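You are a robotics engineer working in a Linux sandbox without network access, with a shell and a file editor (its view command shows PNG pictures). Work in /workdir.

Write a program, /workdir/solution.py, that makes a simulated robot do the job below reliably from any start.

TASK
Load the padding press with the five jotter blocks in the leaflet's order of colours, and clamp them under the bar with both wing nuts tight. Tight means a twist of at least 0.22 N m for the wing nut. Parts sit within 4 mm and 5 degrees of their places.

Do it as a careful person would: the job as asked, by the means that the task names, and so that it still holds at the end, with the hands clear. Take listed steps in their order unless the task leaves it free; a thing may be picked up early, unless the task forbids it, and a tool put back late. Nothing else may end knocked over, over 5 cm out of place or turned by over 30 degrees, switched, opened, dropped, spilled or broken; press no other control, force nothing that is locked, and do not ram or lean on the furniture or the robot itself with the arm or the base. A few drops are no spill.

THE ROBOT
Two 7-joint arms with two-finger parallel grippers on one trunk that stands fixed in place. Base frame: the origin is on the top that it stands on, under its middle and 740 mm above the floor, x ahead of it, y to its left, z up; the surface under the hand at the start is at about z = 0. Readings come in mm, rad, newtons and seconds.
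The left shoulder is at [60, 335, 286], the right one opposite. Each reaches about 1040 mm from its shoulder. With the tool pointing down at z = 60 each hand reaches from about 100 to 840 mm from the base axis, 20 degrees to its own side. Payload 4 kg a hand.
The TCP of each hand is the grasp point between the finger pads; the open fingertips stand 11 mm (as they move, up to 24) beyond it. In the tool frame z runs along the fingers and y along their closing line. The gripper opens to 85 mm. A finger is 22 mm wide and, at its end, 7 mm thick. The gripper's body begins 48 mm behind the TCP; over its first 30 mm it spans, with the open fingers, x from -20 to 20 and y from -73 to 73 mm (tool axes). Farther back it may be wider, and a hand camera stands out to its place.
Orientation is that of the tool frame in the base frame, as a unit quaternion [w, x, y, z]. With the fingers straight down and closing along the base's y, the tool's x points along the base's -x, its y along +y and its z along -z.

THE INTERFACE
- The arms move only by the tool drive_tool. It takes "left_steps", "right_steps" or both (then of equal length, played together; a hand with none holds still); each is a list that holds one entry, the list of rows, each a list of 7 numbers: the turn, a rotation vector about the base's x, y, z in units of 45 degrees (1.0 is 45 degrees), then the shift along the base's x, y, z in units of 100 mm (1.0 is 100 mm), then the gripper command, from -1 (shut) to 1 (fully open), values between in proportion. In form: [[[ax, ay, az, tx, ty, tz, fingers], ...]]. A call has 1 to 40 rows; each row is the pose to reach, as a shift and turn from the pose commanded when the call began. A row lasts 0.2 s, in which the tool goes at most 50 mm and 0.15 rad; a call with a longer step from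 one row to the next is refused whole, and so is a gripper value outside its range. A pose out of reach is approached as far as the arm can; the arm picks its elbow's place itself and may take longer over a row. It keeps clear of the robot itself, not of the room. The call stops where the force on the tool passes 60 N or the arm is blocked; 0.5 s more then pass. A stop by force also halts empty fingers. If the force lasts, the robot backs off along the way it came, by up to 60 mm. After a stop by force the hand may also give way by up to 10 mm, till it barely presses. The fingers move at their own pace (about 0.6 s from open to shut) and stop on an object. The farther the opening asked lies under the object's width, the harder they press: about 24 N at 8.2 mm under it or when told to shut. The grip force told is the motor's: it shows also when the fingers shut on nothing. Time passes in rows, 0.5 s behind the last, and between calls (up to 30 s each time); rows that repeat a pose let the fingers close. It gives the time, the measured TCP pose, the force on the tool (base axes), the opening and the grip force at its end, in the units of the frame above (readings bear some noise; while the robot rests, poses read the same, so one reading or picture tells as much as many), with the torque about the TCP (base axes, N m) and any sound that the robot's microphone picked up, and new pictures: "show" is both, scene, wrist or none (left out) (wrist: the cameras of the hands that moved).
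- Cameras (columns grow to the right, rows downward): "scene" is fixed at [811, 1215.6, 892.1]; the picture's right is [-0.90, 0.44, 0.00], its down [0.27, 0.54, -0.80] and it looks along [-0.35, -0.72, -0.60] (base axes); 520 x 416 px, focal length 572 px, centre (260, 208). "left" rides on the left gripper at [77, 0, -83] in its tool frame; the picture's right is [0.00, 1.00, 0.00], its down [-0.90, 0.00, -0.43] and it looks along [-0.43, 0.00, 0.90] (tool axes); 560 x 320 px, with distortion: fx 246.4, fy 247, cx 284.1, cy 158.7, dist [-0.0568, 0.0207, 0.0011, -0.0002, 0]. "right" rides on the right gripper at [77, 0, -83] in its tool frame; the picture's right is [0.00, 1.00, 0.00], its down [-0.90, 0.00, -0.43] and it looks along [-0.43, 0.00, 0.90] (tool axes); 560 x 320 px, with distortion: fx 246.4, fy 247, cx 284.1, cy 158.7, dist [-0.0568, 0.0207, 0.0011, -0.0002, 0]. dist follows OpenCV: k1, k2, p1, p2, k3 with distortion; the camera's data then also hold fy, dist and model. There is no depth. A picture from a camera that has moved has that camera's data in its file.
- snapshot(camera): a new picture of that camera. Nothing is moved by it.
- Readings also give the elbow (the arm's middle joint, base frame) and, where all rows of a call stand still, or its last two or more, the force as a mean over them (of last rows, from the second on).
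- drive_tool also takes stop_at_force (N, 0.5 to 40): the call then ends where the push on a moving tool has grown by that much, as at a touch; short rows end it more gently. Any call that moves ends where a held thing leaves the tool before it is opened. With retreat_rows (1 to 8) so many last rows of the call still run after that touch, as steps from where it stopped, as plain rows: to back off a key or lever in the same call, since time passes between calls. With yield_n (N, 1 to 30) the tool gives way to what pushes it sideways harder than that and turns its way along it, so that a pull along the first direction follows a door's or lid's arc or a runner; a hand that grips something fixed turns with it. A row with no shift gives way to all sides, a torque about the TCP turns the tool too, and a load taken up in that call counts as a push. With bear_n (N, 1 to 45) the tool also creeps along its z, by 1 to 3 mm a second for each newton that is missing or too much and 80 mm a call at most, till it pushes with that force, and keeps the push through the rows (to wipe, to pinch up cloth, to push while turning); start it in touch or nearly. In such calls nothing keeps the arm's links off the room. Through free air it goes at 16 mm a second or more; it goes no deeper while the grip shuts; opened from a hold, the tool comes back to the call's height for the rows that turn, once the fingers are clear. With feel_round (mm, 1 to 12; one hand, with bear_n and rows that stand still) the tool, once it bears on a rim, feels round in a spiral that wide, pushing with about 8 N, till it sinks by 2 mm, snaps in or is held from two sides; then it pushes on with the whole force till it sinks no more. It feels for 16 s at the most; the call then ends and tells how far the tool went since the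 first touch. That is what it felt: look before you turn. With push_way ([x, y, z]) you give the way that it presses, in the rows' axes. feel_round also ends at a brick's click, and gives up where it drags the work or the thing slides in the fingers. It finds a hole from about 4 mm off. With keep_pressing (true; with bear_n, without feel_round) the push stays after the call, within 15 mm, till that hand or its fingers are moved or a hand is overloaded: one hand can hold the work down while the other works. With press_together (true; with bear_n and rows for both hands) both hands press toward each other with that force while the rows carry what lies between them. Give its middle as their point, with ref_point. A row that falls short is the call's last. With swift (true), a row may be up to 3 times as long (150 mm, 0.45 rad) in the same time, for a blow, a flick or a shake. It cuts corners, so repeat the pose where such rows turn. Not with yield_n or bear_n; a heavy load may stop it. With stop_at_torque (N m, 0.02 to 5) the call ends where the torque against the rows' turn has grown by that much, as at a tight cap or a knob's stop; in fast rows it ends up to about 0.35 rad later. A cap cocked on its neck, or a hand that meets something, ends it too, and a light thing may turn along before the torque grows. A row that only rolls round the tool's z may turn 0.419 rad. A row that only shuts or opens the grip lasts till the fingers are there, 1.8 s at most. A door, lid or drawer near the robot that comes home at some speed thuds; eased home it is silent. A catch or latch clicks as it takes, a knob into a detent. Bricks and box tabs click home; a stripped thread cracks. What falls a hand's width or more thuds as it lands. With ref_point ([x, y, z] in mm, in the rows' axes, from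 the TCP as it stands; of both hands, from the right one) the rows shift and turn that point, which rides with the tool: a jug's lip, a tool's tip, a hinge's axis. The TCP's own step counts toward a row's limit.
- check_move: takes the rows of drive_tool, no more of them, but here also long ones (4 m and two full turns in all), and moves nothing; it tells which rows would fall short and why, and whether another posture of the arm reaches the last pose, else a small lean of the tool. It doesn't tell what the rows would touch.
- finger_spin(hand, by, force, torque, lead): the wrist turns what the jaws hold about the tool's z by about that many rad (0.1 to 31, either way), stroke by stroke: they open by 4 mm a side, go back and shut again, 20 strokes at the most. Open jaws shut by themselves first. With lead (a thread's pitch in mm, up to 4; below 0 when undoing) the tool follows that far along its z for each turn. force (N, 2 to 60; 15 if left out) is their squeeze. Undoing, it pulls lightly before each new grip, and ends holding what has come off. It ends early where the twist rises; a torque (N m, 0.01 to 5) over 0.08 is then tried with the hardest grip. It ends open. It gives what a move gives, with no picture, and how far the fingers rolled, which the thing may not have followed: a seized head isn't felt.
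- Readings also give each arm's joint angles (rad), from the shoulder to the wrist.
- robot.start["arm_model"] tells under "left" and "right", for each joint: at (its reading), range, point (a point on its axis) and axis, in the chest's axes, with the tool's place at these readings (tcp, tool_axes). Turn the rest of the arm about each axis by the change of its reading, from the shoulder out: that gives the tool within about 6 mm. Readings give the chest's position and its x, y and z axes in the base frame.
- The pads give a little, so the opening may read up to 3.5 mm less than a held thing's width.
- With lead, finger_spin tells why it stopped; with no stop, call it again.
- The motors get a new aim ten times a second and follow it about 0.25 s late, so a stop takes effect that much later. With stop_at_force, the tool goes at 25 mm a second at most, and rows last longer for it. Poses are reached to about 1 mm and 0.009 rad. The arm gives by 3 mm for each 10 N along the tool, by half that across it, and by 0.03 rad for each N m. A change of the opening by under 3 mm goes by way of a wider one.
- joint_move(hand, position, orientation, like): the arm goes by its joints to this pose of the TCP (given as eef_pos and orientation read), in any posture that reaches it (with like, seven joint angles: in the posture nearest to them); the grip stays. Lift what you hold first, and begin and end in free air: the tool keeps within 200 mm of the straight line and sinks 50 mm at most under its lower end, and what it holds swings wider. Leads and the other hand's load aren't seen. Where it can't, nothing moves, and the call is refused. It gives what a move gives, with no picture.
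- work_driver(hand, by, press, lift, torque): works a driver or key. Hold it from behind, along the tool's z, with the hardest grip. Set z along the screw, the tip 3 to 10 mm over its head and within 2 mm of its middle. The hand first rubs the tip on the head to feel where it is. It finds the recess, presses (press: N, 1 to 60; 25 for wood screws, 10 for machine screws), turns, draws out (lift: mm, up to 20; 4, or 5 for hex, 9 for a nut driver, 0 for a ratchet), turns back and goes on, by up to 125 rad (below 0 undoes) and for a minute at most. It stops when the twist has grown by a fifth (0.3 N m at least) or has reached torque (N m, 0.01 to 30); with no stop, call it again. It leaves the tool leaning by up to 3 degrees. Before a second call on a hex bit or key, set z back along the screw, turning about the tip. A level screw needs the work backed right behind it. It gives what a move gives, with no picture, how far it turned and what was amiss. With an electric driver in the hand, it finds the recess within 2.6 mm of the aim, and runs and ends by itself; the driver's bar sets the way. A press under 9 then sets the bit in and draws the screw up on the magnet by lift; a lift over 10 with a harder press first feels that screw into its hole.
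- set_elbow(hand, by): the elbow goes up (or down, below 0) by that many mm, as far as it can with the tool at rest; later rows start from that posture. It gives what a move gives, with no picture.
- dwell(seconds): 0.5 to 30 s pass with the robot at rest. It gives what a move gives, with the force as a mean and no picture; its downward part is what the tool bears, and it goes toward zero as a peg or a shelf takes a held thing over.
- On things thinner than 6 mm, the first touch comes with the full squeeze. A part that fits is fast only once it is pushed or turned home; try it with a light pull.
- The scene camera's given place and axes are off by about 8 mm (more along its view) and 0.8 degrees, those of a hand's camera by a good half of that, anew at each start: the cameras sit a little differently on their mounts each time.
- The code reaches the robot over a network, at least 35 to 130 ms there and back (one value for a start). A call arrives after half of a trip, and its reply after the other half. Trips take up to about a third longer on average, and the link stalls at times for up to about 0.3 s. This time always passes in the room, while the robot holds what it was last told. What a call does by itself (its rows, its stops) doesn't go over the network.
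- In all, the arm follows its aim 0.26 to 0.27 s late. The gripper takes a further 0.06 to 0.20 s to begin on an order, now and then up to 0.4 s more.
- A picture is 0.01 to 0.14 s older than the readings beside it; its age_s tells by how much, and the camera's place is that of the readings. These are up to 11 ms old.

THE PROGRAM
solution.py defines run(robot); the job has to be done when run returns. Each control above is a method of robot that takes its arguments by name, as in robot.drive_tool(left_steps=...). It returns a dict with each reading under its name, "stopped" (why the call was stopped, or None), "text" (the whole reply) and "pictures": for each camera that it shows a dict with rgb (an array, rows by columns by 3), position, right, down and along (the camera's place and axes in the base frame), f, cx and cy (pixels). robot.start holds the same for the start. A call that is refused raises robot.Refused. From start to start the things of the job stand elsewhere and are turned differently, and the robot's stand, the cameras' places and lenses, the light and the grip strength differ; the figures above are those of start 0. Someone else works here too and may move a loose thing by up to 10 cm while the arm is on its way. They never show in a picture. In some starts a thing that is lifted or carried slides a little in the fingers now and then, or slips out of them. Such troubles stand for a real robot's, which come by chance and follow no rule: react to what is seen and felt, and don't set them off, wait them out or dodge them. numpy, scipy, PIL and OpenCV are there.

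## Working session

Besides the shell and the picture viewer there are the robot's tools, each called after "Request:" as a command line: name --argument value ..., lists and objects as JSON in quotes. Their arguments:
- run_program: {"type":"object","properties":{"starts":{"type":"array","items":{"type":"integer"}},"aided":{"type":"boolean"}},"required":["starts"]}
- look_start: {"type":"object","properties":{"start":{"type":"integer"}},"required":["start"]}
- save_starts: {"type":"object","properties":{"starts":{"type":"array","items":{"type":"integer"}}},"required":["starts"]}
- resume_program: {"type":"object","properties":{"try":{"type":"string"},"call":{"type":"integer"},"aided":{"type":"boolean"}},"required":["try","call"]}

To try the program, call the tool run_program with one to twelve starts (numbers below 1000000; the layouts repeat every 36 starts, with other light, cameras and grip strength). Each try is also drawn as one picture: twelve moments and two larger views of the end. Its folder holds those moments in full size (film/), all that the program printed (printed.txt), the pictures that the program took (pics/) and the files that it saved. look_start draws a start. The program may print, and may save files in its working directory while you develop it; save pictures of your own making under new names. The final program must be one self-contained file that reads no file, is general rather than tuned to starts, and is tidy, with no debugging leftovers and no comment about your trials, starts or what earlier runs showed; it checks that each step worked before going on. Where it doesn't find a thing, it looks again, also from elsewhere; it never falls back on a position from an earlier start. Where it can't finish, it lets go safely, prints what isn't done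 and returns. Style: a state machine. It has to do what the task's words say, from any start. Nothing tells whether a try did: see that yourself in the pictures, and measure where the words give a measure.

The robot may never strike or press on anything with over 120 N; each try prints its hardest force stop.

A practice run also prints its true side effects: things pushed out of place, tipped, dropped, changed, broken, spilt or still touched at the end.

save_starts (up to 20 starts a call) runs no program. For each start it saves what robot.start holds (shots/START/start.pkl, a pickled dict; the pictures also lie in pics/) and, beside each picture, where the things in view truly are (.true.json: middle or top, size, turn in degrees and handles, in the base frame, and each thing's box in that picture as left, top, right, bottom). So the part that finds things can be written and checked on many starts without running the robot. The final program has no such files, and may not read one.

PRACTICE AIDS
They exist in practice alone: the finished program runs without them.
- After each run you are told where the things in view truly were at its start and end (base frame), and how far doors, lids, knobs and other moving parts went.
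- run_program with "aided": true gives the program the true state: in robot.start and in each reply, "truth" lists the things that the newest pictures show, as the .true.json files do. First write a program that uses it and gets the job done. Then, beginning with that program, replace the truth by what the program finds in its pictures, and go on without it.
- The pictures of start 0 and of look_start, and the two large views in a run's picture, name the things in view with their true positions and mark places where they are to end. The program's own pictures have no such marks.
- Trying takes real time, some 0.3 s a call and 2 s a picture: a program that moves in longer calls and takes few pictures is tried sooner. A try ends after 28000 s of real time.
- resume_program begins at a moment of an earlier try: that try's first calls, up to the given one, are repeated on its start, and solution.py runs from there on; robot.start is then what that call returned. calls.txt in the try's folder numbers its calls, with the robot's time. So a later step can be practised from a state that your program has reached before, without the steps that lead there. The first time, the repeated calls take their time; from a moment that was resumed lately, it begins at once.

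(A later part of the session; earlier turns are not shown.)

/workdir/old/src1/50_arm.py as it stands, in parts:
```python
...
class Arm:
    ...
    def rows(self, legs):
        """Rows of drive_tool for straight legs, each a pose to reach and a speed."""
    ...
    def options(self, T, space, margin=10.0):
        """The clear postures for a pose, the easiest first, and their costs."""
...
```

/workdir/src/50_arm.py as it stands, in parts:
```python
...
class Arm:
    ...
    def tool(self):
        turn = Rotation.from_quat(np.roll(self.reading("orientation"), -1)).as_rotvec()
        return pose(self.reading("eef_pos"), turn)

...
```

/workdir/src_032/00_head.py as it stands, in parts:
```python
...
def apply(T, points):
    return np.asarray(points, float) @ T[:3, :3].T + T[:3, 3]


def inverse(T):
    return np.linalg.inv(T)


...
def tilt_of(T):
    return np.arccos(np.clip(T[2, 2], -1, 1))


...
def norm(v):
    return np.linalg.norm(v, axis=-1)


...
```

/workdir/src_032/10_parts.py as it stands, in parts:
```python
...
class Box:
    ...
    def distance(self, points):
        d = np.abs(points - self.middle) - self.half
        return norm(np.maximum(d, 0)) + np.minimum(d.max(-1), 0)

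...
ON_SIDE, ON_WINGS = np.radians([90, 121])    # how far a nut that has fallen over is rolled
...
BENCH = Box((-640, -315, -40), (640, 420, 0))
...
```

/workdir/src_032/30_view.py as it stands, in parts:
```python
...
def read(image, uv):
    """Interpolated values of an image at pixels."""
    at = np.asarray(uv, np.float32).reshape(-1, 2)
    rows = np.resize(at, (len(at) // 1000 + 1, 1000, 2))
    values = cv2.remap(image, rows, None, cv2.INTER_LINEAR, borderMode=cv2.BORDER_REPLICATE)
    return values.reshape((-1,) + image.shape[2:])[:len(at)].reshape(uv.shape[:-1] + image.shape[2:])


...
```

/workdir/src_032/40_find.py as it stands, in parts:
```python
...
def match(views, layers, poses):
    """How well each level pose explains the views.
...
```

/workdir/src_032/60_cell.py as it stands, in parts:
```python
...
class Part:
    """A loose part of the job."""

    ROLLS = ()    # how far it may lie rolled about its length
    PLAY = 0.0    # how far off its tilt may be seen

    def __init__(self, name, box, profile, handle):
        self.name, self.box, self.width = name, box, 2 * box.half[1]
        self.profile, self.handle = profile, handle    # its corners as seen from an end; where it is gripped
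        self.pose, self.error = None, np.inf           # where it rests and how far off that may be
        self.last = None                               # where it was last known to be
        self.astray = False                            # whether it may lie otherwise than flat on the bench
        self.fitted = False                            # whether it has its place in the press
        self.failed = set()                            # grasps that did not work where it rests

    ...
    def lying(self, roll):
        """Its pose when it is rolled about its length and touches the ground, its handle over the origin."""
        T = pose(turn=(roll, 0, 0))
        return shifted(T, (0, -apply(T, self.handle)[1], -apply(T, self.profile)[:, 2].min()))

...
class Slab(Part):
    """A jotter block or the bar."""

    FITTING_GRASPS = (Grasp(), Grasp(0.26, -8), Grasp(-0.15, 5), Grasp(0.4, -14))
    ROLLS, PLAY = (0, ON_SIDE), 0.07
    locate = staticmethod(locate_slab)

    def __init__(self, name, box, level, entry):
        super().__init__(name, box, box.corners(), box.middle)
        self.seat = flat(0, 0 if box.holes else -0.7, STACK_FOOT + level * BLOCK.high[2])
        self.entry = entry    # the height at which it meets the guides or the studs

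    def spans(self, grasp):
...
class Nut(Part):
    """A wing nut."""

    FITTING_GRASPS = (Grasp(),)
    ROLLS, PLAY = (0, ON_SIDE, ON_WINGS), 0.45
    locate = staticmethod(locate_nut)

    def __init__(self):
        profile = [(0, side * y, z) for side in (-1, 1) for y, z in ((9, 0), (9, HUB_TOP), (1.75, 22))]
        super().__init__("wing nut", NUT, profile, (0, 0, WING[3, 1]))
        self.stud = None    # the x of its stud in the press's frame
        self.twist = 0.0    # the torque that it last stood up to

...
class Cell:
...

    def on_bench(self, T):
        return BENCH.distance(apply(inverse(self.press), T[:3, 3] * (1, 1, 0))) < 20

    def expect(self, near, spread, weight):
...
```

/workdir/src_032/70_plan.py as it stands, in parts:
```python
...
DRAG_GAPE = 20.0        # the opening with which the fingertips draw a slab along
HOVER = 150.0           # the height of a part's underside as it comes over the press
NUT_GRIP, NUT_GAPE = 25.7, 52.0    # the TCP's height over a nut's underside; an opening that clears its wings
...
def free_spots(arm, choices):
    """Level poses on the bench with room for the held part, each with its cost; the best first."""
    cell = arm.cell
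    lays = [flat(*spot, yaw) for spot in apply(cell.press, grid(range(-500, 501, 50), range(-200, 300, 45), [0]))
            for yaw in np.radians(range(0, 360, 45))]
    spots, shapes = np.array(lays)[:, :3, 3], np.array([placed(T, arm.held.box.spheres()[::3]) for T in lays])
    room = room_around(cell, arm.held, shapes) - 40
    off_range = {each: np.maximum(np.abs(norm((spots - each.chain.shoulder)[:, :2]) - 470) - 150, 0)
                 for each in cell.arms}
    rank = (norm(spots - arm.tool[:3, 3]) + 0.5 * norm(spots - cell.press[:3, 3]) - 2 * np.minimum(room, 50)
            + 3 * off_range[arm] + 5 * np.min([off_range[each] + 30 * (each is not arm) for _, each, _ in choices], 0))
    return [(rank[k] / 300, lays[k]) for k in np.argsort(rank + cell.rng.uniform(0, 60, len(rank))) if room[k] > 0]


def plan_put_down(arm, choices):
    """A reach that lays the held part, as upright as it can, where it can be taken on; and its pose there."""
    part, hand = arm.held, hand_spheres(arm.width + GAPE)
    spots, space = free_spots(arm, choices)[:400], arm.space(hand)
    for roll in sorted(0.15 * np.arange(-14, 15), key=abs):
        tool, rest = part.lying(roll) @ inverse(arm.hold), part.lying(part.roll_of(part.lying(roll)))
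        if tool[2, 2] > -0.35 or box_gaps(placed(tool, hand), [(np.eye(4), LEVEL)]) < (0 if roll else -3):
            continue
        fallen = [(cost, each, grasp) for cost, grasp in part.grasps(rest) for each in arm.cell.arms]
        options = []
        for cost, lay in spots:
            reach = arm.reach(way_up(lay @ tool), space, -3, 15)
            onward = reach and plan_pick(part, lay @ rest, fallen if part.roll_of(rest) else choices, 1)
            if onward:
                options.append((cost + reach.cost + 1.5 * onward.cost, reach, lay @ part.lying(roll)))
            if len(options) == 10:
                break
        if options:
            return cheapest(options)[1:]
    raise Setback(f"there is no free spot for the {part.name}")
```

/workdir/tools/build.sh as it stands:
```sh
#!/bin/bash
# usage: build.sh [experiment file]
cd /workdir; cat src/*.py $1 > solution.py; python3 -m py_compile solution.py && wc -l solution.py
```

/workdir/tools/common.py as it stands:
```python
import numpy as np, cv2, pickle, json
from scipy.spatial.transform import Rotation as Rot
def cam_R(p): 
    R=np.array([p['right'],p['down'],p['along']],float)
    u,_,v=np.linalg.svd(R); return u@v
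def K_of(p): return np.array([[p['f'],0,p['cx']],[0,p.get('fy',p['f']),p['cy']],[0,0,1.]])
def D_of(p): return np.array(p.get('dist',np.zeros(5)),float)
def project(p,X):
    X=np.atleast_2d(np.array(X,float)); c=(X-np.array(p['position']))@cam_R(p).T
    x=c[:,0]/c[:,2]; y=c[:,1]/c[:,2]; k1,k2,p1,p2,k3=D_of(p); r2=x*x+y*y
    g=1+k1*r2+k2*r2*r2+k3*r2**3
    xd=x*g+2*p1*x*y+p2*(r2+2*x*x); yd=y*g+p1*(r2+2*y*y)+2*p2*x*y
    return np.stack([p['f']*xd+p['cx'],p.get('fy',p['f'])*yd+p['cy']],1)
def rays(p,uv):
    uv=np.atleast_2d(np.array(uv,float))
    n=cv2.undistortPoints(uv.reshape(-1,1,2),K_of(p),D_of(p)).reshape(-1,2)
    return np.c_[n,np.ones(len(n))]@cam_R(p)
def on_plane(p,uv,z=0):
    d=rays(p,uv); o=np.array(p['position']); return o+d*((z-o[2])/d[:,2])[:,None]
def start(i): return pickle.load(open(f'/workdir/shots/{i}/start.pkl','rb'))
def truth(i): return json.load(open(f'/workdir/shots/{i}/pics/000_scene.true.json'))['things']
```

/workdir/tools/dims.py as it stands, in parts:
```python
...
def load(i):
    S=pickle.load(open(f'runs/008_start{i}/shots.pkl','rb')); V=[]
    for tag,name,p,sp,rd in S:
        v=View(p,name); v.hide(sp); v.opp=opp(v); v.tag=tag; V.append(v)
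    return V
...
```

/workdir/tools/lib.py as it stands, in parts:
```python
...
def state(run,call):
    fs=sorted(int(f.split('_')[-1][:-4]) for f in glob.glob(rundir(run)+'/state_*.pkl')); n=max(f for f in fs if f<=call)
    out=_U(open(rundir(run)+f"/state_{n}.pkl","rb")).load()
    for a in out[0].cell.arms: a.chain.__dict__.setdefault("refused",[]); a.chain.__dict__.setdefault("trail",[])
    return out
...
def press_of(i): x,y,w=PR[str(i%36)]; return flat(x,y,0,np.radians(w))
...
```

```bash
cd /workdir && export OMP_NUM_THREADS=1 OPENBLAS_NUM_THREADS=1 && cat > /tmp/e1.py <<'EOF'
exec(open('/workdir/tools/lib.py').read())
import re
allv = []
for d in sorted(glob.glob('runs/032_start*') + glob.glob('runs/029_start*')):
    P = press_of(int(d.split('start')[1])); st = ''; rows = []
    for l in open(d + '/log.txt'):
        if l.startswith('=='): st = l.split()[1]; part = ' '.join(l.split()[6:])
        m = re.match(r'  #(\d+) \S+ (joint|drive) (.) \[([^\]]*)\].* w (\S+)', l)
        if m and st in ('seat_slab', 'start_nut', 'put_down') and m[2] == 'joint':
            w = float(m[5]); 
            if ('nut' in part and w < 43) or ('nut' not in part and w < 57):
                p = apply(inverse(P), np.array(m[4].split(), float)); rows.append((min(p[1] + 315, 640 - abs(p[0])), p[2], 'nut' in part, st, m[1]))
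    allv += rows
    bad = ['%s%s#%s %d@%d' % ('N' if r[2] else 's', r[3][0], r[4], r[0], r[1]) for r in rows if r[0] < 120 or r[1] > 380]
    print(d[5:8], d[-2:], len(rows), ' '.join(bad))
EOF
timeout 300 python3 /tmp/e1.py
```

```text
029 12 26 Ns#357 -38@447 Ns#358 -118@447 Ns#359 -240@444
029 13 19 
029 14 19 
029 15 19 
029 16 20 
029 17 21 sp#46 99@115
029 18 22 
029 19 19 
029 22 17 
029 23 20 
029 26 19 
029 27 19 
032 28 22 
032 29 23 
032 30 17 
032 31 20 
032 32 19 
032 33 22 ss#109 115@202
032 34 26 Np#319 108@209
032 56 18 
032 57 20 
032 60 19 
032 61 24 Np#269 25@85 Np#332 106@124
032 71 22 
```

```bash
cd /workdir && export OMP_NUM_THREADS=1 OPENBLAS_NUM_THREADS=1 && grep -v '^known\|picture\|take_stock' runs/029_start12/log.txt | grep -B14 -A8 "#357 " | sed 's/  */ /g; s/ M \[[^]]*\]//' | cut -c1-120; python3 -c "
import json; print(json.load(open('tools/press_rough.json'))['12'])"
```

```text
plan wing nut left 0 0 0 0 0 0 1.6 32
== approach call 346 t 684 wing nut
 #347 685.9 drive l [399.8 237. 445. ] F [ 0.4 0.3 -0.6] w 31.6 
 #348 689.5 joint r [ 58.4 -105.5 448.2] F [-0.1 -0.4 0.5] w 31.8 off 0.01 
 #349 696.1 joint l [345.8 -50.6 135.9] F [0.3 0.2 0.3] w 32.2 off 0.01 
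hover [-0.6 0.8 0.0 | 0.0 0.0 0.0]
== pick call 350 t 696 wing nut
 #351 698.0 drive l [345.8 -51.7 59. ] F [ 0.2 -0.1 -0.5] w 32.2 
refined [-0.2 -0.6 0.0 | 0.0 0.0 2.2] 0.86 0.38
 #353 698.9 drive l [346.4 -50.5 48. ] F [ 0.9 -0.2 -0.1] w 31.5 
 #354 700.9 drive l [347.1 -50.8 26.1] F [ 0.2 0.7 -0.3] w 31.5 
 #355 701.9 drive l [347.6 -50.3 26.1] F [-0.1 -0.1 0. ] w 17.7 
 #356 703.9 drive l [346.9 -47.8 137.3] F [ 0.1 -0.2 -0.5] w 17.7 
== start_nut call 356 t 704 wing nut
 #357 708.5 joint r [ -78.2 -152.7 447.9] F [ 0. -0.4 -0.7] w 31.8 off 0.07 
 #358 711.1 joint r [-158. -273.7 447.8] F [0.7 0.6 0.1] w 31.8 off 0.02 
 #359 712.7 joint r [-280.8 -239.9 444.8] F [-0.1 0.8 -1.1] w 31.8 off 0.07 
 #360 716.5 joint l [ 370.3 -208.1 170.3] F [ 0.5 0.3 -0.4] w 17.7 off 0.02 
 #361 720.2 joint l [ 274.7 -330. 192.9] F [ 0.5 -0.6 0.3] w 17.7 off 0.03 
 #362 721.4 drive l [ 273.5 -329.9 163.4] F [-0.1 0.5 0. ] w 17.7 
 #363 722.2 drive l [ 274. -329.1 162.7] F [-0.6 0.1 -0.4] w 17.7 
 #364 723.0 drive l [ 276.2 -329.3 162.9] F [ 0.2 -0.8 0.2] w 17.7 
 #365 727.7 drive l [ 275.6 -329.3 149. ] F [ 0.5 -1.2 0. ] w 17.7 stopped in row 21 (left hand): the force on the tool 
[275, -250, -90]
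```

```bash
cd /workdir && export OMP_NUM_THREADS=1 OPENBLAS_NUM_THREADS=1 && python3 - <<'EOF'
def sub(f, a, b):
    f = 'src/' + f; s = open(f).read(); assert s.count(a) == 1, (f, a, s.count(a)); open(f, 'w').write(s.replace(a, b))
sub('60_cell.py', '''    def on_bench(self, T):
        return BENCH.distance(apply(inverse(self.press), T[:3, 3] * (1, 1, 0))) < 20
''', '''    def inland(self, points):
        """How far inside the bench's edges some points lie."""
        local = apply(inverse(self.press), points)[..., :2]
        return np.minimum(local - BENCH.low[:2], BENCH.high[:2] - local).min(-1)

    def on_bench(self, T):
        return self.inland(T[:3, 3]) > -20
''')
sub('70_plan.py', '''    rank = (norm(spots - arm.tool[:3, 3]) + 0.5 * norm(spots - cell.press[:3, 3]) - 2 * np.minimum(room, 50)
''', '''    rank = (norm(spots - arm.tool[:3, 3]) + 0.5 * norm(spots - cell.press[:3, 3]) - 2 * np.minimum(room, 50)
            - 3 * np.minimum(cell.inland(spots), INLAND)
''')
sub('70_plan.py', '''                options.append((cost + reach.cost + 1.5 * onward.cost, reach, lay @ part.lying(roll)))
''', '''                brink = max(INLAND - arm.cell.inland(reach.path[-1][:3, 3]), 0) / 40
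                options.append((cost + reach.cost + 1.5 * onward.cost + brink, reach, lay @ part.lying(roll)))
''')
sub('70_plan.py', '''HOVER = 150.0 ''', '''INLAND = 190.0          # how far from the bench's edge a part is best put down
HOVER = 150.0 ''')
EOF
cat > /tmp/p1.py <<'EOF'
exec(open('/workdir/tools/lib.py').read())
import re
for d in sorted(glob.glob('runs/032_start*')):
    txt = open(d + '/log.txt').read()
    for m in re.finditer(r'== put_down  call (\d+)(?:.|\n)*?put down at \[([^|]*)', txt):
        job, st = state(d[5:], int(m[1])); c = job.cell
        if st != 'put_down': continue
        arm = next(a for a in c.arms if a.held); t = time.time()
        old = np.array(m[2].split(), float)
        reach, spot = plan_put_down(arm, job.choices)
        print(d[-2:], m[1], arm.held.name[:4], 'old %d new %d hover %d  dist %d->%d cost %.1f tilt %.1f  %.0fs' % (c.inland(old), c.inland(spot[:3, 3]), c.inland(reach.path[-1][:3, 3]), norm(old - arm.tool[:3, 3]), norm(spot[:3, 3] - arm.tool[:3, 3]), reach.cost, tilt_of(spot), time.time() - t))
EOF
timeout 560 python3 /tmp/p1.py
```

```text
28 138 pink old 290 new 290 hover 249  dist 210->210 cost 0.1 tilt 0.0  2s
28 179 bar old 250 new 249 hover 300  dist 169->169 cost 0.5 tilt 0.0  2s
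29 83 gree old 204 new 205 hover 240  dist 191->191 cost 0.1 tilt 0.0  2s
29 307 wing old 295 new 295 hover 318  dist 528->528 cost 0.2 tilt 0.0  2s
30 123 oran old 169 new 169 hover 178  dist 152->152 cost 0.1 tilt 0.0  2s
31 64 gree old 114 new 340 hover 338  dist 227->517 cost 0.2 tilt 0.0  2s
31 116 yell old 250 new 295 hover 319  dist 144->183 cost 0.1 tilt 0.0  2s
31 327 wing old 305 new 304 hover 305  dist 517->517 cost 0.3 tilt 0.0  2s
31 351 wing old 305 new 304 hover 305  dist 323->323 cost 0.3 tilt 0.0  2s
32 232 wing old 259 new 260 hover 259  dist 159->159 cost 0.1 tilt 0.0  2s
32 328 wing old 189 new 260 hover 242  dist 173->205 cost 0.1 tilt 0.0  2s
33 88 yell old 114 new 340 hover 329  dist 209->373 cost 0.2 tilt 0.0  2s
33 303 wing old 339 new 340 hover 339  dist 201->201 cost 0.1 tilt 0.0  2s
34 142 oran old 249 new 249 hover 249  dist 328->328 cost 0.5 tilt 0.0  2s
34 318 wing old 249 new 249 hover 296  dist 227->227 cost 0.2 tilt 0.0  2s
56 330 wing old 350 new 350 hover 349  dist 220->220 cost 0.2 tilt 0.0  2s
57 72 gree old 115 new 214 hover 206  dist 157->497 cost 0.4 tilt 0.0  2s
57 224 wing old 260 new 259 hover 234  dist 168->168 cost 0.1 tilt 0.0  2s
57 323 wing old 260 new 260 hover 260  dist 360->360 cost 0.1 tilt 0.0  2s
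57 341 wing old 260 new 260 hover 260  dist 263->263 cost 0.1 tilt 0.0  2s
60 270 wing old 339 new 340 hover 340  dist 185->185 cost 0.2 tilt 0.0  2s
60 287 wing old 343 new 343 hover 328  dist 229->229 cost 0.5 tilt 0.3  2s
60 289 wing old 259 new 259 hover 260  dist 290->290 cost 0.6 tilt 0.3  2s
61 65 gree old 159 new 160 hover 160  dist 242->242 cost 0.2 tilt 0.0  2s
61 197 wing old 260 new 260 hover 259  dist 256->256 cost 0.6 tilt 0.0  2s
61 233 wing old 269 new 269 hover 307  dist 242->242 cost 0.3 tilt 1.1  2s
61 265 wing old 102 new 268 hover 322  dist 373->320 cost 0.4 tilt 0.9  4s
61 331 wing old 139 new 260 hover 259  dist 159->334 cost 0.3 tilt 0.0  2s
71 105 gree old 115 new 115 hover 136  dist 158->158 cost 0.5 tilt 0.0  2s
```

```bash
cd /workdir && export OMP_NUM_THREADS=1 OPENBLAS_NUM_THREADS=1 && python3 - <<'EOF'
def sub(f, a, b):
    f = 'src/' + f; s = open(f).read(); assert s.count(a) == 1, (f, a, s.count(a)); open(f, 'w').write(s.replace(a, b))
sub('70_plan.py', '''INLAND = 190.0          # how far from the bench's edge a part is best put down
''', '')
sub('70_plan.py', 'cell.inland(spots), INLAND)', 'cell.inland(spots), arm.held.INLAND)')
sub('70_plan.py', 'max(INLAND - arm', 'max(part.INLAND - arm')
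sub('60_cell.py', '''    ROLLS = ()    # how far it may lie rolled about its length
    PLAY = 0.0    # how far off its tilt may be seen
''', '''    ROLLS = ()      # how far it may lie rolled about its length
    PLAY = 0.0      # how far off its tilt may be seen
    INLAND = 0.0    # how far from the bench's edge it is safe to put down
''')
sub('60_cell.py', 'ROLLS, PLAY = (0, ON_SIDE), 0.07', 'ROLLS, PLAY, INLAND = (0, ON_SIDE), 0.07, 120.0')
sub('60_cell.py', 'ROLLS, PLAY = (0, ON_SIDE, ON_WINGS), 0.45', 'ROLLS, PLAY, INLAND = (0, ON_SIDE, ON_WINGS), 0.45, 190.0')
EOF
timeout 560 python3 /tmp/p1.py | grep -v "old \(2\|3\)"; grep -c "put down at" runs/032_start*/log.txt | tr '\n' ' '; grep -v '^known\|picture\|take_stock' runs/032_start71/log.txt | grep -B4 -A3 "slipped" | sed 's/  */ /g; s/ M \[[^]]*\]//' | cut -c1-130
```

```text
30 123 oran old 169 new 169 hover 158  dist 152->152 cost 0.2 tilt 0.0  2s
31 64 gree old 114 new 115 hover 149  dist 227->227 cost 0.1 tilt 0.0  2s
32 328 wing old 189 new 260 hover 242  dist 173->205 cost 0.1 tilt 0.0  2s
33 88 yell old 114 new 115 hover 180  dist 209->209 cost 0.2 tilt 0.0  2s
57 72 gree old 115 new 115 hover 126  dist 157->157 cost 0.6 tilt 0.0  1s
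61 65 gree old 159 new 160 hover 160  dist 242->242 cost 0.2 tilt 0.0  2s
61 265 wing old 102 new 268 hover 322  dist 373->320 cost 0.4 tilt 0.9  4s
61 331 wing old 139 new 260 hover 259  dist 159->334 cost 0.3 tilt 0.0  2s
71 105 gree old 115 new 115 hover 136  dist 158->158 cost 0.5 tilt 0.0  2s
runs/032_start28/log.txt:2 runs/032_start29/log.txt:2 runs/032_start30/log.txt:1 runs/032_start31/log.txt:4 runs/032_start32/log.txt:2 runs/032_start33/log.txt:2 runs/032_start34/log.txt:2 runs/032_start56/log.txt:1 runs/032_start57/log.txt:4 runs/032_start60/log.txt:3 runs/032_start61/log.txt:5 runs/032_start71/log.txt:1  #37 110.7 drive l [173.5 -66.3 46.6] F [-0.2 -0.2 1.2] w 69.1 
 #38 112.8 drive l [172.2 -66.8 24.4] F [-0.2 -0.5 0.5] w 69.1 
 #39 114.3 drive l [172.4 -66.9 24.1] F [0.1 0.3 0. ] w 54.9 
 #40 116.8 drive l [188.2 -54.5 131.5] F [-0.4 0.2 -0.1] w 0.1 stopped in row 7 (left hand): the held thing left the tool 
SETBACK the blue block slipped out of the fingers
== back_off call 40 t 117 blue block
 #41 118.0 drive l [188.2 -54.5 131.2] F [0.1 0.7 0.4] w 52.9 
 #42 120.6 drive l [203.3 -42.4 238.7] F [ 0. -0.2 0.9] w 52.9 
--
 #55 150.9 drive l [172.7 -66.5 23.1] F [-0.1 -0.5 0.8] w 55.1 
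 #56 153.0 drive l [185.1 -52.3 130.9] F [-0.8 -0.3 -1.1] w 55.1 
== seat_slab call 56 t 153 blue block
 #57 156.5 joint l [184.7 -51.9 291.3] F [0.1 0. 0.1] w 0.0 off 0.11 stopped (left hand): the held thing left the tool heard: thud
SETBACK the blue block slipped out of the fingers
== back_off call 57 t 156 blue block
 #58 157.8 drive l [184.7 -51.8 291.3] F [ 0.6 0.2 -0.2] w 52.1 
== search call 58 t 158 blue block
--
 #123 307.0 drive l [ 231.3 -413.5 25.1] F [-0.5 -1. 0.9] w 54.8 
 #124 309.0 drive l [ 232. -393.8 130.2] F [-0.1 0.2 -2.4] w 54.8 
== seat_slab call 124 t 309 green block
 #125 312.2 joint l [ 300. -227.8 234.8] F [ 1.5 -0.2 1.1] w 0.0 off 0.10 stopped (left hand): the held thing left the tool heard:
SETBACK the green block slipped out of the fingers
== back_off call 125 t 312 green block
 #126 313.4 drive l [ 299.5 -227.9 234.3] F [-0.2 0.3 -0.1] w 52.6 
== search call 126 t 313 green block
--
 #141 355.8 drive l [ 271.7 -321.8 45.3] F [ 0.7 -0.2 0.4] w 69.6 
 #142 357.8 drive l [ 273.8 -323.2 23.7] F [0.3 0.5 0.4] w 69.6 
 #143 359.3 drive l [ 273.7 -323.1 23.7] F [ 0.1 1.1 -1. ] w 54.9 
 #144 361.7 drive l [ 267.1 -303.1 132.3] F [0.3 0.6 0.6] w 0.2 stopped in row 7 (left hand): the held thing left the tool 
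SETBACK the green block slipped out of the fingers
== back_off call 144 t 362 green block
 #145 363.0 drive l [ 267.1 -303.2 132.3] F [ 0. -0.7 0.4] w 51.8 
 #146 365.6 drive l [ 262.7 -284.8 239.6] F [ 0.4 0. -0.2] w 51.8 
```

```bash
cd /workdir && tools/build.sh exp/debug.py
```

```text
2377 solution.py
```

Request:
run_program --starts '[97,36,37,38,39,40,41,42,43,44,45,46]'

```text
start 97: the program ran to its end; ended at 1100 s after 543 calls; force stops 0; side effects: none; picture: runs/033_start97/film.png
truly, at the start (base frame, mm): jotter block middle [371.0, -56.0, 8.0], turned -17.0 degrees; jotter block middle [99.0, 204.0, 8.0], turned 96.0 degrees; jotter block middle [518.0, 144.0, 8.0], turned 34.0 degrees; jotter block middle [618.0, -7.0, 8.0], turned 89.0 degrees; jotter block middle [527.0, 285.0, 8.0], turned 120.0 degrees; pressing bar middle [10.0, -120.0, 9.0], turned -172.0 degrees; wing nut middle [83.0, 105.0, 11.0], turned -119.0 degrees; wing nut middle [-61.0, 74.0, 11.0], turned -30.0 degrees; leaflet middle [364.0, -270.0, 133.0], turned -176.0 degrees
truly, at the end (base frame, mm): jotter block middle [300.0, 77.0, 25.0], turned -1.0 degrees; jotter block middle [300.0, 78.0, 41.0], turned -1.0 degrees; jotter block middle [301.0, 77.0, 57.0], turned -1.0 degrees; jotter block middle [301.0, 78.0, 73.0], turned -1.0 degrees; jotter block middle [301.0, 77.0, 89.0], turned 0.0 degrees; pressing bar middle [301.0, 77.0, 106.0], turned -180.0 degrees; wing nut middle [220.0, 75.0, 127.0], turned -7.0 degrees; wing nut middle [380.0, 75.0, 126.0], turned -83.0 degrees; leaflet middle [364.0, -270.0, 133.0], turned -176.0 degrees
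The leaflet's order: blue, green, yellow, orange, pink
Setback: the green block slipped out of the fingers.
Done: the blocks are clamped under the bar, and both nuts resist 0.42 N m.
cpu 176 calls 543

start 36: the program ran to its end; ended at 1068 s after 589 calls; force stops 0; side effects: none; picture: runs/033_start36/film.png
truly, at the start (base frame, mm): jotter block middle [513.0, 239.0, 8.0], turned -83.0 degrees; jotter block middle [67.0, 194.0, 8.0], turned -44.0 degrees; jotter block middle [376.0, 432.0, 8.0], turned 81.0 degrees; jotter block middle [615.0, 385.0, 8.0], turned 140.0 degrees; jotter block middle [528.0, 535.0, 8.0], turned 12.0 degrees; pressing bar middle [267.0, 22.0, 9.0], turned -178.0 degrees; wing nut middle [241.0, -149.0, 11.0], turned -87.0 degrees; wing nut middle [12.0, -134.0, 11.0], turned -121.0 degrees; leaflet middle [589.0, 5.0, 133.0], turned -145.0 degrees
truly, at the end (base frame, mm): jotter block middle [299.0, 195.0, 25.0], turned -135.0 degrees; jotter block middle [299.0, 195.0, 41.0], turned -136.0 degrees; jotter block middle [300.0, 196.0, 57.0], turned 44.0 degrees; jotter block middle [300.0, 195.0, 73.0], turned 44.0 degrees; jotter block middle [300.0, 195.0, 89.0], turned 45.0 degrees; pressing bar middle [300.0, 196.0, 106.0], turned -135.0 degrees; wing nut middle [244.0, 138.0, 127.0], turned 52.0 degrees; wing nut middle [357.0, 251.0, 126.0], turned -141.0 degrees; leaflet middle [589.0, 5.0, 133.0], turned -145.0 degrees
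The leaflet's order: blue, green, yellow, orange, pink
Setback: the blue block slipped out of the fingers.
Setback: the pink block does not lie as it did a moment ago.
Done: the blocks are clamped under the bar, and both nuts resist 0.42 N m.
cpu 114 calls 589

start 37: the program ran to its end; ended at 1271 s after 748 calls; force stops 0; side effects: none; picture: runs/033_start37/film.png
truly, at the start (base frame, mm): jotter block middle [315.0, -52.0, 8.0], turned -78.0 degrees; jotter block middle [-55.0, -239.0, 8.0], turned 9.0 degrees; jotter block middle [223.0, 86.0, 8.0], turned 47.0 degrees; jotter block middle [296.0, 256.0, 8.0], turned 115.0 degrees; jotter block middle [43.0, 159.0, 8.0], turned 29.0 degrees; pressing bar middle [218.0, -567.0, 9.0], turned -42.0 degrees; wing nut middle [290.0, -203.0, 11.0], turned -60.0 degrees; wing nut middle [-66.0, -358.0, 11.0], turned -51.0 degrees; leaflet middle [514.0, -122.0, 133.0], turned -89.0 degrees
truly, at the end (base frame, mm): jotter block middle [176.0, -151.0, 26.0], turned -90.0 degrees; jotter block middle [176.0, -151.0, 41.0], turned 90.0 degrees; jotter block middle [175.0, -151.0, 57.0], turned -91.0 degrees; jotter block middle [176.0, -150.0, 73.0], turned -90.0 degrees; jotter block middle [176.0, -150.0, 89.0], turned -90.0 degrees; pressing bar middle [176.0, -150.0, 106.0], turned 90.0 degrees; wing nut middle [175.0, -70.0, 126.0], turned -29.0 degrees; wing nut middle [175.0, -230.0, 126.0], turned 106.0 degrees; leaflet middle [514.0, -122.0, 133.0], turned -89.0 degrees
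The leaflet's order: blue, green, yellow, orange, pink
Setback: the bar does not lie as it did a moment ago.
Setback: no arm can turn the nut.
Setback: no arm can turn the nut.
Setback: no arm can turn the nut.
Setback: no arm can turn the nut.
Setback: no arm can turn the nut.
Setback: no arm can turn the nut.
Setback: no arm can turn the nut.
Setback: no arm can turn the nut.
Setback: no arm can turn the nut.
Setback: no arm can turn the nut.
Setback: no arm can turn the nut.
Setback: no arm can turn the nut.
Setback: no arm can turn the nut.
Setback: no arm can turn the nut.
Setback: no arm can turn the nut.
Setback: no arm can turn the nut.
Setback: no arm can turn the nut.
Setback: no arm can turn the nut.
Setback: no arm can turn the nut.
Setback: no arm can turn the nut.
Setback: no arm can turn the nut.
Setback: no arm can turn the nut.
Setback: no arm can turn the nut.
Setback: no arm can turn the nut.
Setback: no arm can turn the nut.
Setback: no arm can turn the nut.
Setback: no arm can turn the nut.
Setback: no arm can turn the nut.
Setback: no arm can turn the nut.
Setback: no arm can turn the nut.
Setback: no arm can turn the nut.
Setback: no arm can turn the nut.
Setback: no arm can turn the nut.
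Setback: no arm can turn the nut.
Setback: no arm can turn the nut.
Setback: no arm can turn the nut.
Setback: no arm can turn the nut.
Setback: no arm can turn the nut.
Setback: no arm can turn the nut.
Not done: a wing nut is not tight on the bar; a wing nut is not tight on the bar.
cpu 106 calls 748

start 38: the program ran to its end; ended at 1455 s after 923 calls; force stops 0; side effects: none; picture: runs/033_start38/film.png
truly, at the start (base frame, mm): jotter block middle [278.0, -31.0, 8.0], turned -88.0 degrees; jotter block middle [256.0, -633.0, 8.0], turned 99.0 degrees; jotter block middle [390.0, -75.0, 8.0], turned -67.0 degrees; jotter block middle [64.0, -214.0, 8.0], turned 12.0 degrees; jotter block middle [390.0, 120.0, 8.0], turned -93.0 degrees; pressing bar middle [178.0, -440.0, 9.0], turned 1.0 degrees; wing nut middle [405.0, -181.0, 11.0], turned 153.0 degrees; wing nut middle [290.0, -507.0, 11.0], turned -101.0 degrees; leaflet middle [602.0, -275.0, 133.0], turned -78.0 degrees; paint brush middle [705.0, 200.0, 8.0], turned -78.0 degrees
truly, at the end (base frame, mm): jotter block middle [274.0, -251.0, 25.0], turned -90.0 degrees; jotter block middle [274.0, -250.0, 41.0], turned -90.0 degrees; jotter block middle [274.0, -250.0, 57.0], turned -90.0 degrees; jotter block middle [275.0, -251.0, 73.0], turned 90.0 degrees; jotter block middle [275.0, -250.0, 89.0], turned -90.0 degrees; pressing bar middle [276.0, -251.0, 106.0], turned 90.0 degrees; wing nut middle [275.0, -170.0, 126.0], turned -106.0 degrees; wing nut middle [275.0, -330.0, 126.0], turned -147.0 degrees; leaflet middle [602.0, -275.0, 133.0], turned -78.0 degrees
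The leaflet's order: blue, green, yellow, orange, pink
Setback: the green block does not lie as it did a moment ago.
Setback: the bar does not lie as it did a moment ago.
Done: the blocks are clamped under the bar, and both nuts resist 0.42 N m.
cpu 130 calls 923

start 39: the program ran to its end; ended at 1291 s after 734 calls; force stops 0; side effects: none; picture: runs/033_start39/film.png
truly, at the start (base frame, mm): jotter block middle [321.0, 169.0, 8.0], turned 96.0 degrees; jotter block middle [380.0, -53.0, 8.0], turned 91.0 degrees; jotter block middle [59.0, 206.0, 8.0], turned -168.0 degrees; jotter block middle [372.0, 389.0, 8.0], turned 62.0 degrees; jotter block middle [186.0, 399.0, 8.0], turned 18.0 degrees; pressing bar middle [374.0, -225.0, 9.0], turned 51.0 degrees; wing nut middle [165.0, -277.0, 11.0], turned -107.0 degrees; wing nut middle [183.0, -346.0, 11.0], turned 110.0 degrees; leaflet middle [579.0, -24.0, 133.0], turned -90.0 degrees; paint brush middle [655.0, 450.0, 8.0], turned -78.0 degrees
truly, at the end (base frame, mm): jotter block middle [223.0, 0.0, 25.0], turned 90.0 degrees; jotter block middle [223.0, 0.0, 41.0], turned 89.0 degrees; jotter block middle [222.0, -1.0, 57.0], turned -90.0 degrees; jotter block middle [222.0, 1.0, 73.0], turned 90.0 degrees; jotter block middle [223.0, 1.0, 89.0], turned 89.0 degrees; pressing bar middle [224.0, 0.0, 106.0], turned 90.0 degrees; wing nut middle [225.0, -80.0, 126.0], turned -172.0 degrees; wing nut middle [225.0, 80.0, 126.0], turned 29.0 degrees; leaflet middle [579.0, -24.0, 133.0], turned -90.0 degrees
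The leaflet's order: blue, green, yellow, orange, pink
Setback: the blue block does not lie as it did a moment ago.
Setback: the orange block slipped out of the fingers.
Setback: the bar slipped out of the fingers.
Done: the blocks are clamped under the bar, and both nuts resist 0.42 N m.
cpu 153 calls 734

start 40: the program ran to its end; ended at 1583 s after 905 calls; force stops 0; side effects: none; picture: runs/033_start40/film.png
truly, at the start (base frame, mm): jotter block middle [96.0, -118.0, 8.0], turned 17.0 degrees; jotter block middle [-112.0, 63.0, 8.0], turned -88.0 degrees; jotter block middle [363.0, 142.0, 8.0], turned 39.0 degrees; jotter block middle [253.0, -128.0, 8.0], turned 41.0 degrees; jotter block middle [380.0, -214.0, 8.0], turned -152.0 degrees; pressing bar middle [-188.0, 270.0, 9.0], turned -141.0 degrees; wing nut middle [93.0, 252.0, 11.0], turned -59.0 degrees; wing nut middle [-79.0, 198.0, 11.0], turned 84.0 degrees
truly, at the end (base frame, mm): jotter block middle [54.0, 124.0, 25.0], turned -45.0 degrees; jotter block middle [52.0, 124.0, 41.0], turned -45.0 degrees; jotter block middle [53.0, 124.0, 57.0], turned 135.0 degrees; jotter block middle [53.0, 124.0, 73.0], turned 135.0 degrees; jotter block middle [52.0, 124.0, 89.0], turned -45.0 degrees; pressing bar middle [53.0, 122.0, 106.0], turned 135.0 degrees; wing nut middle [-4.0, 180.0, 126.0], turned 91.0 degrees; wing nut middle [110.0, 67.0, 126.0], turned -18.0 degrees; leaflet middle [-167.0, -132.0, 133.0], turned 137.0 degrees
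The leaflet's order: blue, green, yellow, orange, pink
Setback: the blue block does not lie as it did a moment ago.
Setback: the blue block slipped out of the fingers.
Setback: the wing nut slipped out of the fingers.
Setback: a move was refused: it found no way there; nothing moved.
Setback: the wing nut slipped out of the fingers.
Done: the blocks are clamped under the bar, and both nuts resist 0.42 N m.
cpu 177 calls 905

start 41: the program ran to its end; ended at 1132 s after 596 calls; force stops 0; side effects: none; picture: runs/033_start41/film.png
truly, at the start (base frame, mm): jotter block middle [461.0, 383.0, 8.0], turned -151.0 degrees; jotter block middle [153.0, -103.0, 8.0], turned 121.0 degrees; jotter block middle [369.0, 48.0, 8.0], turned 85.0 degrees; jotter block middle [662.0, 255.0, 8.0], turned 35.0 degrees; jotter block middle [442.0, 532.0, 8.0], turned -104.0 degrees; pressing bar middle [157.0, 262.0, 9.0], turned -124.0 degrees; wing nut middle [131.0, 71.0, 11.0], turned 29.0 degrees; wing nut middle [16.0, 109.0, 11.0], turned 41.0 degrees; leaflet middle [518.0, -42.0, 133.0], turned -135.0 degrees
truly, at the end (base frame, mm): jotter block middle [299.0, 196.0, 25.0], turned -135.0 degrees; jotter block middle [300.0, 195.0, 41.0], turned 45.0 degrees; jotter block middle [300.0, 196.0, 57.0], turned 45.0 degrees; jotter block middle [299.0, 195.0, 73.0], turned 45.0 degrees; jotter block middle [299.0, 196.0, 89.0], turned -135.0 degrees; pressing bar middle [300.0, 195.0, 106.0], turned 45.0 degrees; wing nut middle [357.0, 251.0, 126.0], turned 5.0 degrees; wing nut middle [244.0, 138.0, 126.0], turned 150.0 degrees; leaflet middle [518.0, -42.0, 133.0], turned -135.0 degrees
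The leaflet's order: blue, green, yellow, orange, pink
Setback: the blue block slipped out of the fingers.
Setback: the pink block slipped out of the fingers.
Setback: a move was refused: it found no way there; nothing moved.
Done: the blocks are clamped under the bar, and both nuts resist 0.42 N m.
cpu 131 calls 596

start 42: the program ran to its end; ended at 1422 s after 811 calls; force stops 0; side effects: none; picture: runs/033_start42/film.png
truly, at the start (base frame, mm): jotter block middle [307.0, -45.0, 8.0], turned -134.0 degrees; jotter block middle [-100.0, 288.0, 8.0], turned 162.0 degrees; jotter block middle [298.0, 105.0, 8.0], turned -33.0 degrees; jotter block middle [159.0, -135.0, 8.0], turned 36.0 degrees; jotter block middle [359.0, -220.0, 8.0], turned -75.0 degrees; pressing bar middle [-275.0, 251.0, 9.0], turned 129.0 degrees; wing nut middle [7.0, 457.0, 11.0], turned -37.0 degrees; wing nut middle [149.0, 339.0, 11.0], turned -131.0 degrees
truly, at the end (base frame, mm): jotter block middle [54.0, 124.0, 25.0], turned -45.0 degrees; jotter block middle [53.0, 124.0, 41.0], turned -45.0 degrees; jotter block middle [54.0, 123.0, 57.0], turned -45.0 degrees; jotter block middle [54.0, 124.0, 73.0], turned 135.0 degrees; jotter block middle [54.0, 125.0, 89.0], turned -45.0 degrees; pressing bar middle [52.0, 122.0, 106.0], turned 135.0 degrees; wing nut middle [-4.0, 180.0, 126.0], turned 97.0 degrees; wing nut middle [110.0, 67.0, 126.0], turned -13.0 degrees; leaflet middle [-191.0, -111.0, 133.0], turned 140.0 degrees
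The leaflet's order: blue, green, yellow, orange, pink
Setback: the blue block slipped out of the fingers.
Setback: the blue block slipped out of the fingers.
Setback: the wing nut slipped out of the fingers.
Setback: a move was refused: it found no way there; nothing moved.
Done: the blocks are clamped under the bar, and both nuts resist 0.42 N m.
cpu 168 calls 811

start 43: the program ran to its end; ended at 1791 s after 748 calls; force stops 0; side effects: none; picture: runs/033_start43/film.png
truly, at the start (base frame, mm): jotter block middle [412.0, 177.0, 8.0], turned 55.0 degrees; jotter block middle [32.0, 110.0, 8.0], turned 136.0 degrees; jotter block middle [376.0, 342.0, 8.0], turned 155.0 degrees; jotter block middle [604.0, 264.0, 8.0], turned 146.0 degrees; jotter block middle [418.0, 533.0, 8.0], turned 95.0 degrees; pressing bar middle [130.0, -126.0, 9.0], turned 122.0 degrees; wing nut middle [221.0, 270.0, 11.0], turned -107.0 degrees; wing nut middle [-133.0, -67.0, 11.0], turned -170.0 degrees; leaflet middle [495.0, -46.0, 133.0], turned -148.0 degrees
truly, at the end (base frame, mm): jotter block middle [230.0, 124.0, 25.0], turned 45.0 degrees; jotter block middle [230.0, 125.0, 41.0], turned 45.0 degrees; jotter block middle [230.0, 125.0, 57.0], turned 45.0 degrees; jotter block middle [228.0, 125.0, 73.0], turned 45.0 degrees; jotter block middle [229.0, 126.0, 89.0], turned 45.0 degrees; pressing bar middle [229.0, 125.0, 106.0], turned -135.0 degrees; wing nut middle [173.0, 67.0, 127.0], turned 5.0 degrees; wing nut middle [286.0, 180.0, 126.0], turned 44.0 degrees; leaflet middle [497.0, -49.0, 133.0], turned -147.0 degrees
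The leaflet's order: blue, green, yellow, orange, pink
Setback: the pink block slipped out of the fingers.
Setback: the wing nut slipped out of the fingers.
Setback: the wing nut slipped out of the fingers.
Setback: the wing nut slipped out of the fingers.
Setback: the wing nut is not to be found.
Setback: no viewpoint can be reached.
Setback: the wing nut slipped out of the fingers.
Setback: the fingers did not close on the wing nut.
Done: the blocks are clamped under the bar, and both nuts resist 0.42 N m.
cpu 401 calls 748

start 44: the program ran to its end; ended at 1159 s after 628 calls; force stops 0; side effects: none; picture: runs/033_start44/film.png
truly, at the start (base frame, mm): jotter block middle [351.0, 116.0, 8.0], turned -118.0 degrees; jotter block middle [109.0, -72.0, 8.0], turned -91.0 degrees; jotter block middle [35.0, 213.0, 8.0], turned -100.0 degrees; jotter block middle [387.0, 288.0, 8.0], turned -75.0 degrees; jotter block middle [290.0, 423.0, 8.0], turned -106.0 degrees; pressing bar middle [378.0, -321.0, 9.0], turned -121.0 degrees; wing nut middle [125.0, -180.0, 11.0], turned 18.0 degrees; wing nut middle [182.0, -322.0, 11.0], turned -140.0 degrees; leaflet middle [562.0, 90.0, 133.0], turned -88.0 degrees
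truly, at the end (base frame, mm): jotter block middle [224.0, 0.0, 25.0], turned -90.0 degrees; jotter block middle [223.0, -1.0, 41.0], turned -90.0 degrees; jotter block middle [224.0, 0.0, 57.0], turned 90.0 degrees; jotter block middle [223.0, 0.0, 73.0], turned -90.0 degrees; jotter block middle [223.0, 0.0, 89.0], turned -90.0 degrees; pressing bar middle [224.0, 1.0, 106.0], turned -90.0 degrees; wing nut middle [225.0, -80.0, 126.0], turned 6.0 degrees; wing nut middle [225.0, 80.0, 126.0], turned 64.0 degrees; leaflet middle [562.0, 90.0, 133.0], turned -88.0 degrees
The leaflet's order: blue, green, yellow, orange, pink
Setback: the blue block slipped out of the fingers.
Setback: the green block does not lie as it did a moment ago.
Done: the blocks are clamped under the bar, and both nuts resist 0.42 N m.
cpu 131 calls 628

start 45: the program ran to its end; ended at 1172 s after 651 calls; force stops 0; side effects: none; picture: runs/033_start45/film.png
truly, at the start (base frame, mm): jotter block middle [97.0, 94.0, 8.0], turned -171.0 degrees; jotter block middle [76.0, -462.0, 8.0], turned 173.0 degrees; jotter block middle [16.0, -128.0, 8.0], turned 129.0 degrees; jotter block middle [323.0, 278.0, 8.0], turned 80.0 degrees; jotter block middle [315.0, -3.0, 8.0], turned 61.0 degrees; pressing bar middle [140.0, -623.0, 9.0], turned -163.0 degrees; wing nut middle [337.0, -264.0, 11.0], turned -93.0 degrees; wing nut middle [248.0, -425.0, 11.0], turned -165.0 degrees; leaflet middle [539.0, -121.0, 133.0], turned -76.0 degrees; glue bottle middle [655.0, -720.0, 88.0], turned -90.0 degrees; paint brush middle [655.0, 250.0, 8.0], turned -78.0 degrees
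truly, at the end (base frame, mm): jotter block middle [224.0, -200.0, 25.0], turned -90.0 degrees; jotter block middle [225.0, -201.0, 41.0], turned -90.0 degrees; jotter block middle [224.0, -201.0, 57.0], turned 90.0 degrees; jotter block middle [225.0, -200.0, 73.0], turned 90.0 degrees; jotter block middle [226.0, -201.0, 89.0], turned 90.0 degrees; pressing bar middle [226.0, -201.0, 106.0], turned -90.0 degrees; wing nut middle [225.0, -120.0, 126.0], turned -21.0 degrees; wing nut middle [225.0, -280.0, 126.0], turned -120.0 degrees; leaflet middle [539.0, -121.0, 133.0], turned -76.0 degrees
The leaflet's order: blue, green, yellow, orange, pink
Setback: a move was refused: it found no way there; nothing moved.
Setback: a move was refused: it found no way there; nothing moved.
Done: the blocks are clamped under the bar, and both nuts resist 0.42 N m.
cpu 99 calls 651

start 46: the program ran to its end; ended at 1311 s after 776 calls; force stops 0; side effects: none; picture: runs/033_start46/film.png
truly, at the start (base frame, mm): jotter block middle [405.0, 413.0, 8.0], turned 174.0 degrees; jotter block middle [151.0, -73.0, 8.0], turned -4.0 degrees; jotter block middle [243.0, 469.0, 8.0], turned -143.0 degrees; jotter block middle [458.0, 563.0, 8.0], turned 137.0 degrees; jotter block middle [178.0, 599.0, 8.0], turned 92.0 degrees; pressing bar middle [337.0, 39.0, 9.0], turned 59.0 degrees; wing nut middle [314.0, -154.0, 11.0], turned 35.0 degrees; leaflet middle [592.0, 148.0, 133.0], turned -91.0 degrees
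truly, at the end (base frame, mm): jotter block middle [274.0, 251.0, 25.0], turned 90.0 degrees; jotter block middle [273.0, 249.0, 41.0], turned 90.0 degrees; jotter block middle [274.0, 250.0, 57.0], turned -90.0 degrees; jotter block middle [273.0, 249.0, 73.0], turned 90.0 degrees; jotter block middle [274.0, 250.0, 89.0], turned -91.0 degrees; pressing bar middle [274.0, 250.0, 106.0], turned 90.0 degrees; wing nut middle [275.0, 170.0, 126.0], turned 141.0 degrees; leaflet middle [592.0, 148.0, 133.0], turned -91.0 degrees
The leaflet's order: blue, green, yellow, orange, pink
Setback: the yellow block does not lie as it did a moment ago.
Setback: the pink block slipped out of the fingers.
Setback: the wing nut slipped out of the fingers.
Setback: the wing nut slipped out of the fingers.
Done: the blocks are clamped under the bar, and both nuts resist 0.42 N m.
cpu 152 calls 776
```

```bash
cd /workdir; cp -r src src_033; f() { sed 's/  */ /g; s/ M \[[^]]*\]//' | cut -c1-150; }; grep -v '^known\|picture\|take_stock\|^  #\|back_off' runs/033_start37/log.txt | awk '/RESULT bar/{f=1} f' | grep -v "done 3.1. twist 0.00" | cut -c1-100 | head -48
```

```text
RESULT bar [-0.2 -0.2 97.8 | -0.0 0.6 0.5] 0.3 0.72 1.00
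== plan_fetch  call 218  t 479 wing nut
plan wing nut right 0 0 0 0 0 0 1.2 32
== approach  call 218  t 479 wing nut
hover [-0.0 0.0 0.0 | 0.0 0.0 -1.5]
== pick  call 221  t 490 wing nut
refined [0.6 0.2 0.0 | 0.0 0.0 1.0] 0.78 0.61
== start_nut  call 227  t 498 wing nut
engage 123.0 123.0 121.6 121.6 [ 0.1 -0.5 -0.5]
== turn_nut  call 238  t 528 wing nut
on stud [-0.6 0.4 0.0 | 0.0 0.0 -0.8] 0.80 0.49
on stud [0.0 0.4 0.0 | 0.0 0.0 5.0] 0.82 0.40
== plan_fetch  call 288  t 629 wing nut
plan wing nut left -0.15 0 0.0 0.0 0.0 0 7.3 32
== approach  call 288  t 629 wing nut
hover [-0.4 -0.2 0.0 | 0.0 0.0 2.5]
== pick  call 295  t 646 wing nut
refined [0.4 -0.6 0.0 | 0.0 0.0 -1.1] 0.74 0.43
== put_down  call 301  t 655 wing nut
put down at [64.8 -149.3 0.0 | 0.0 0.0 0.0]
== plan_fetch  call 308  t 670 wing nut
plan wing nut left 0 0 0 0 0 0 3.8 32
== approach  call 308  t 670 wing nut
hover [0.6 0.2 0.0 | 0.0 0.0 0.0]
== pick  call 311  t 674 wing nut
refined [0.0 -1.2 0.0 | 0.0 0.0 0.7] 0.81 0.61
== start_nut  call 317  t 683 wing nut
engage 122.9 122.9 122.4 122.4 [ 3.2  0.8 -6.7]
== turn_nut  call 329  t 721 wing nut
on stud [0.0 0.2 0.0 | 0.0 0.0 -1.7] 0.72 0.23
STROKE 80.0 h 114.91 done 3.08 twist 0.00 [3.08]
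on stud [-0.4 -0.1 0.0 | 0.0 0.0 24.2] 0.82 0.42
== turn_nut  call 407  t 882 wing nut
on stud [-0.0 0.2 0.0 | 0.0 0.0 1.0] 0.82 0.45
STROKE -80.0 h 114.85 done 2.62 twist 0.20 [2.59 2.62]
on stud [-0.2 -0.3 0.0 | 0.0 0.0 25.0] 0.74 0.55
== turn_nut  call 432  t 937 wing nut
on stud [-0.4 -0.4 0.0 | 0.0 0.0 1.5] 0.82 0.53
STROKE 80.0 h 114.91 done 0.44 twist 0.00 [0.44]
on stud [0.6 0.1 0.0 | 0.0 0.0 25.0] 0.75 0.40
== turn_nut  call 449  t 964 wing nut
on stud [-0.4 -0.2 0.0 | 0.0 0.0 -0.0] 0.81 0.53
STROKE 80.0 h 114.91 done 0.42 twist 0.00 [0.42]
on stud [0.2 -0.3 0.0 | 0.0 0.0 24.0] 0.82 0.49
== turn_nut  call 465  t 981 wing nut
on stud [-0.2 -0.2 0.0 | 0.0 0.0 -1.7] 0.83 0.44
STROKE 80.0 h 114.89 done 0.47 twist 0.20 [0.4  0.41] 0.41:0.02
on stud [-0.2 -0.1 0.0 | 0.0 0.0 28.3] 0.82 0.52
```

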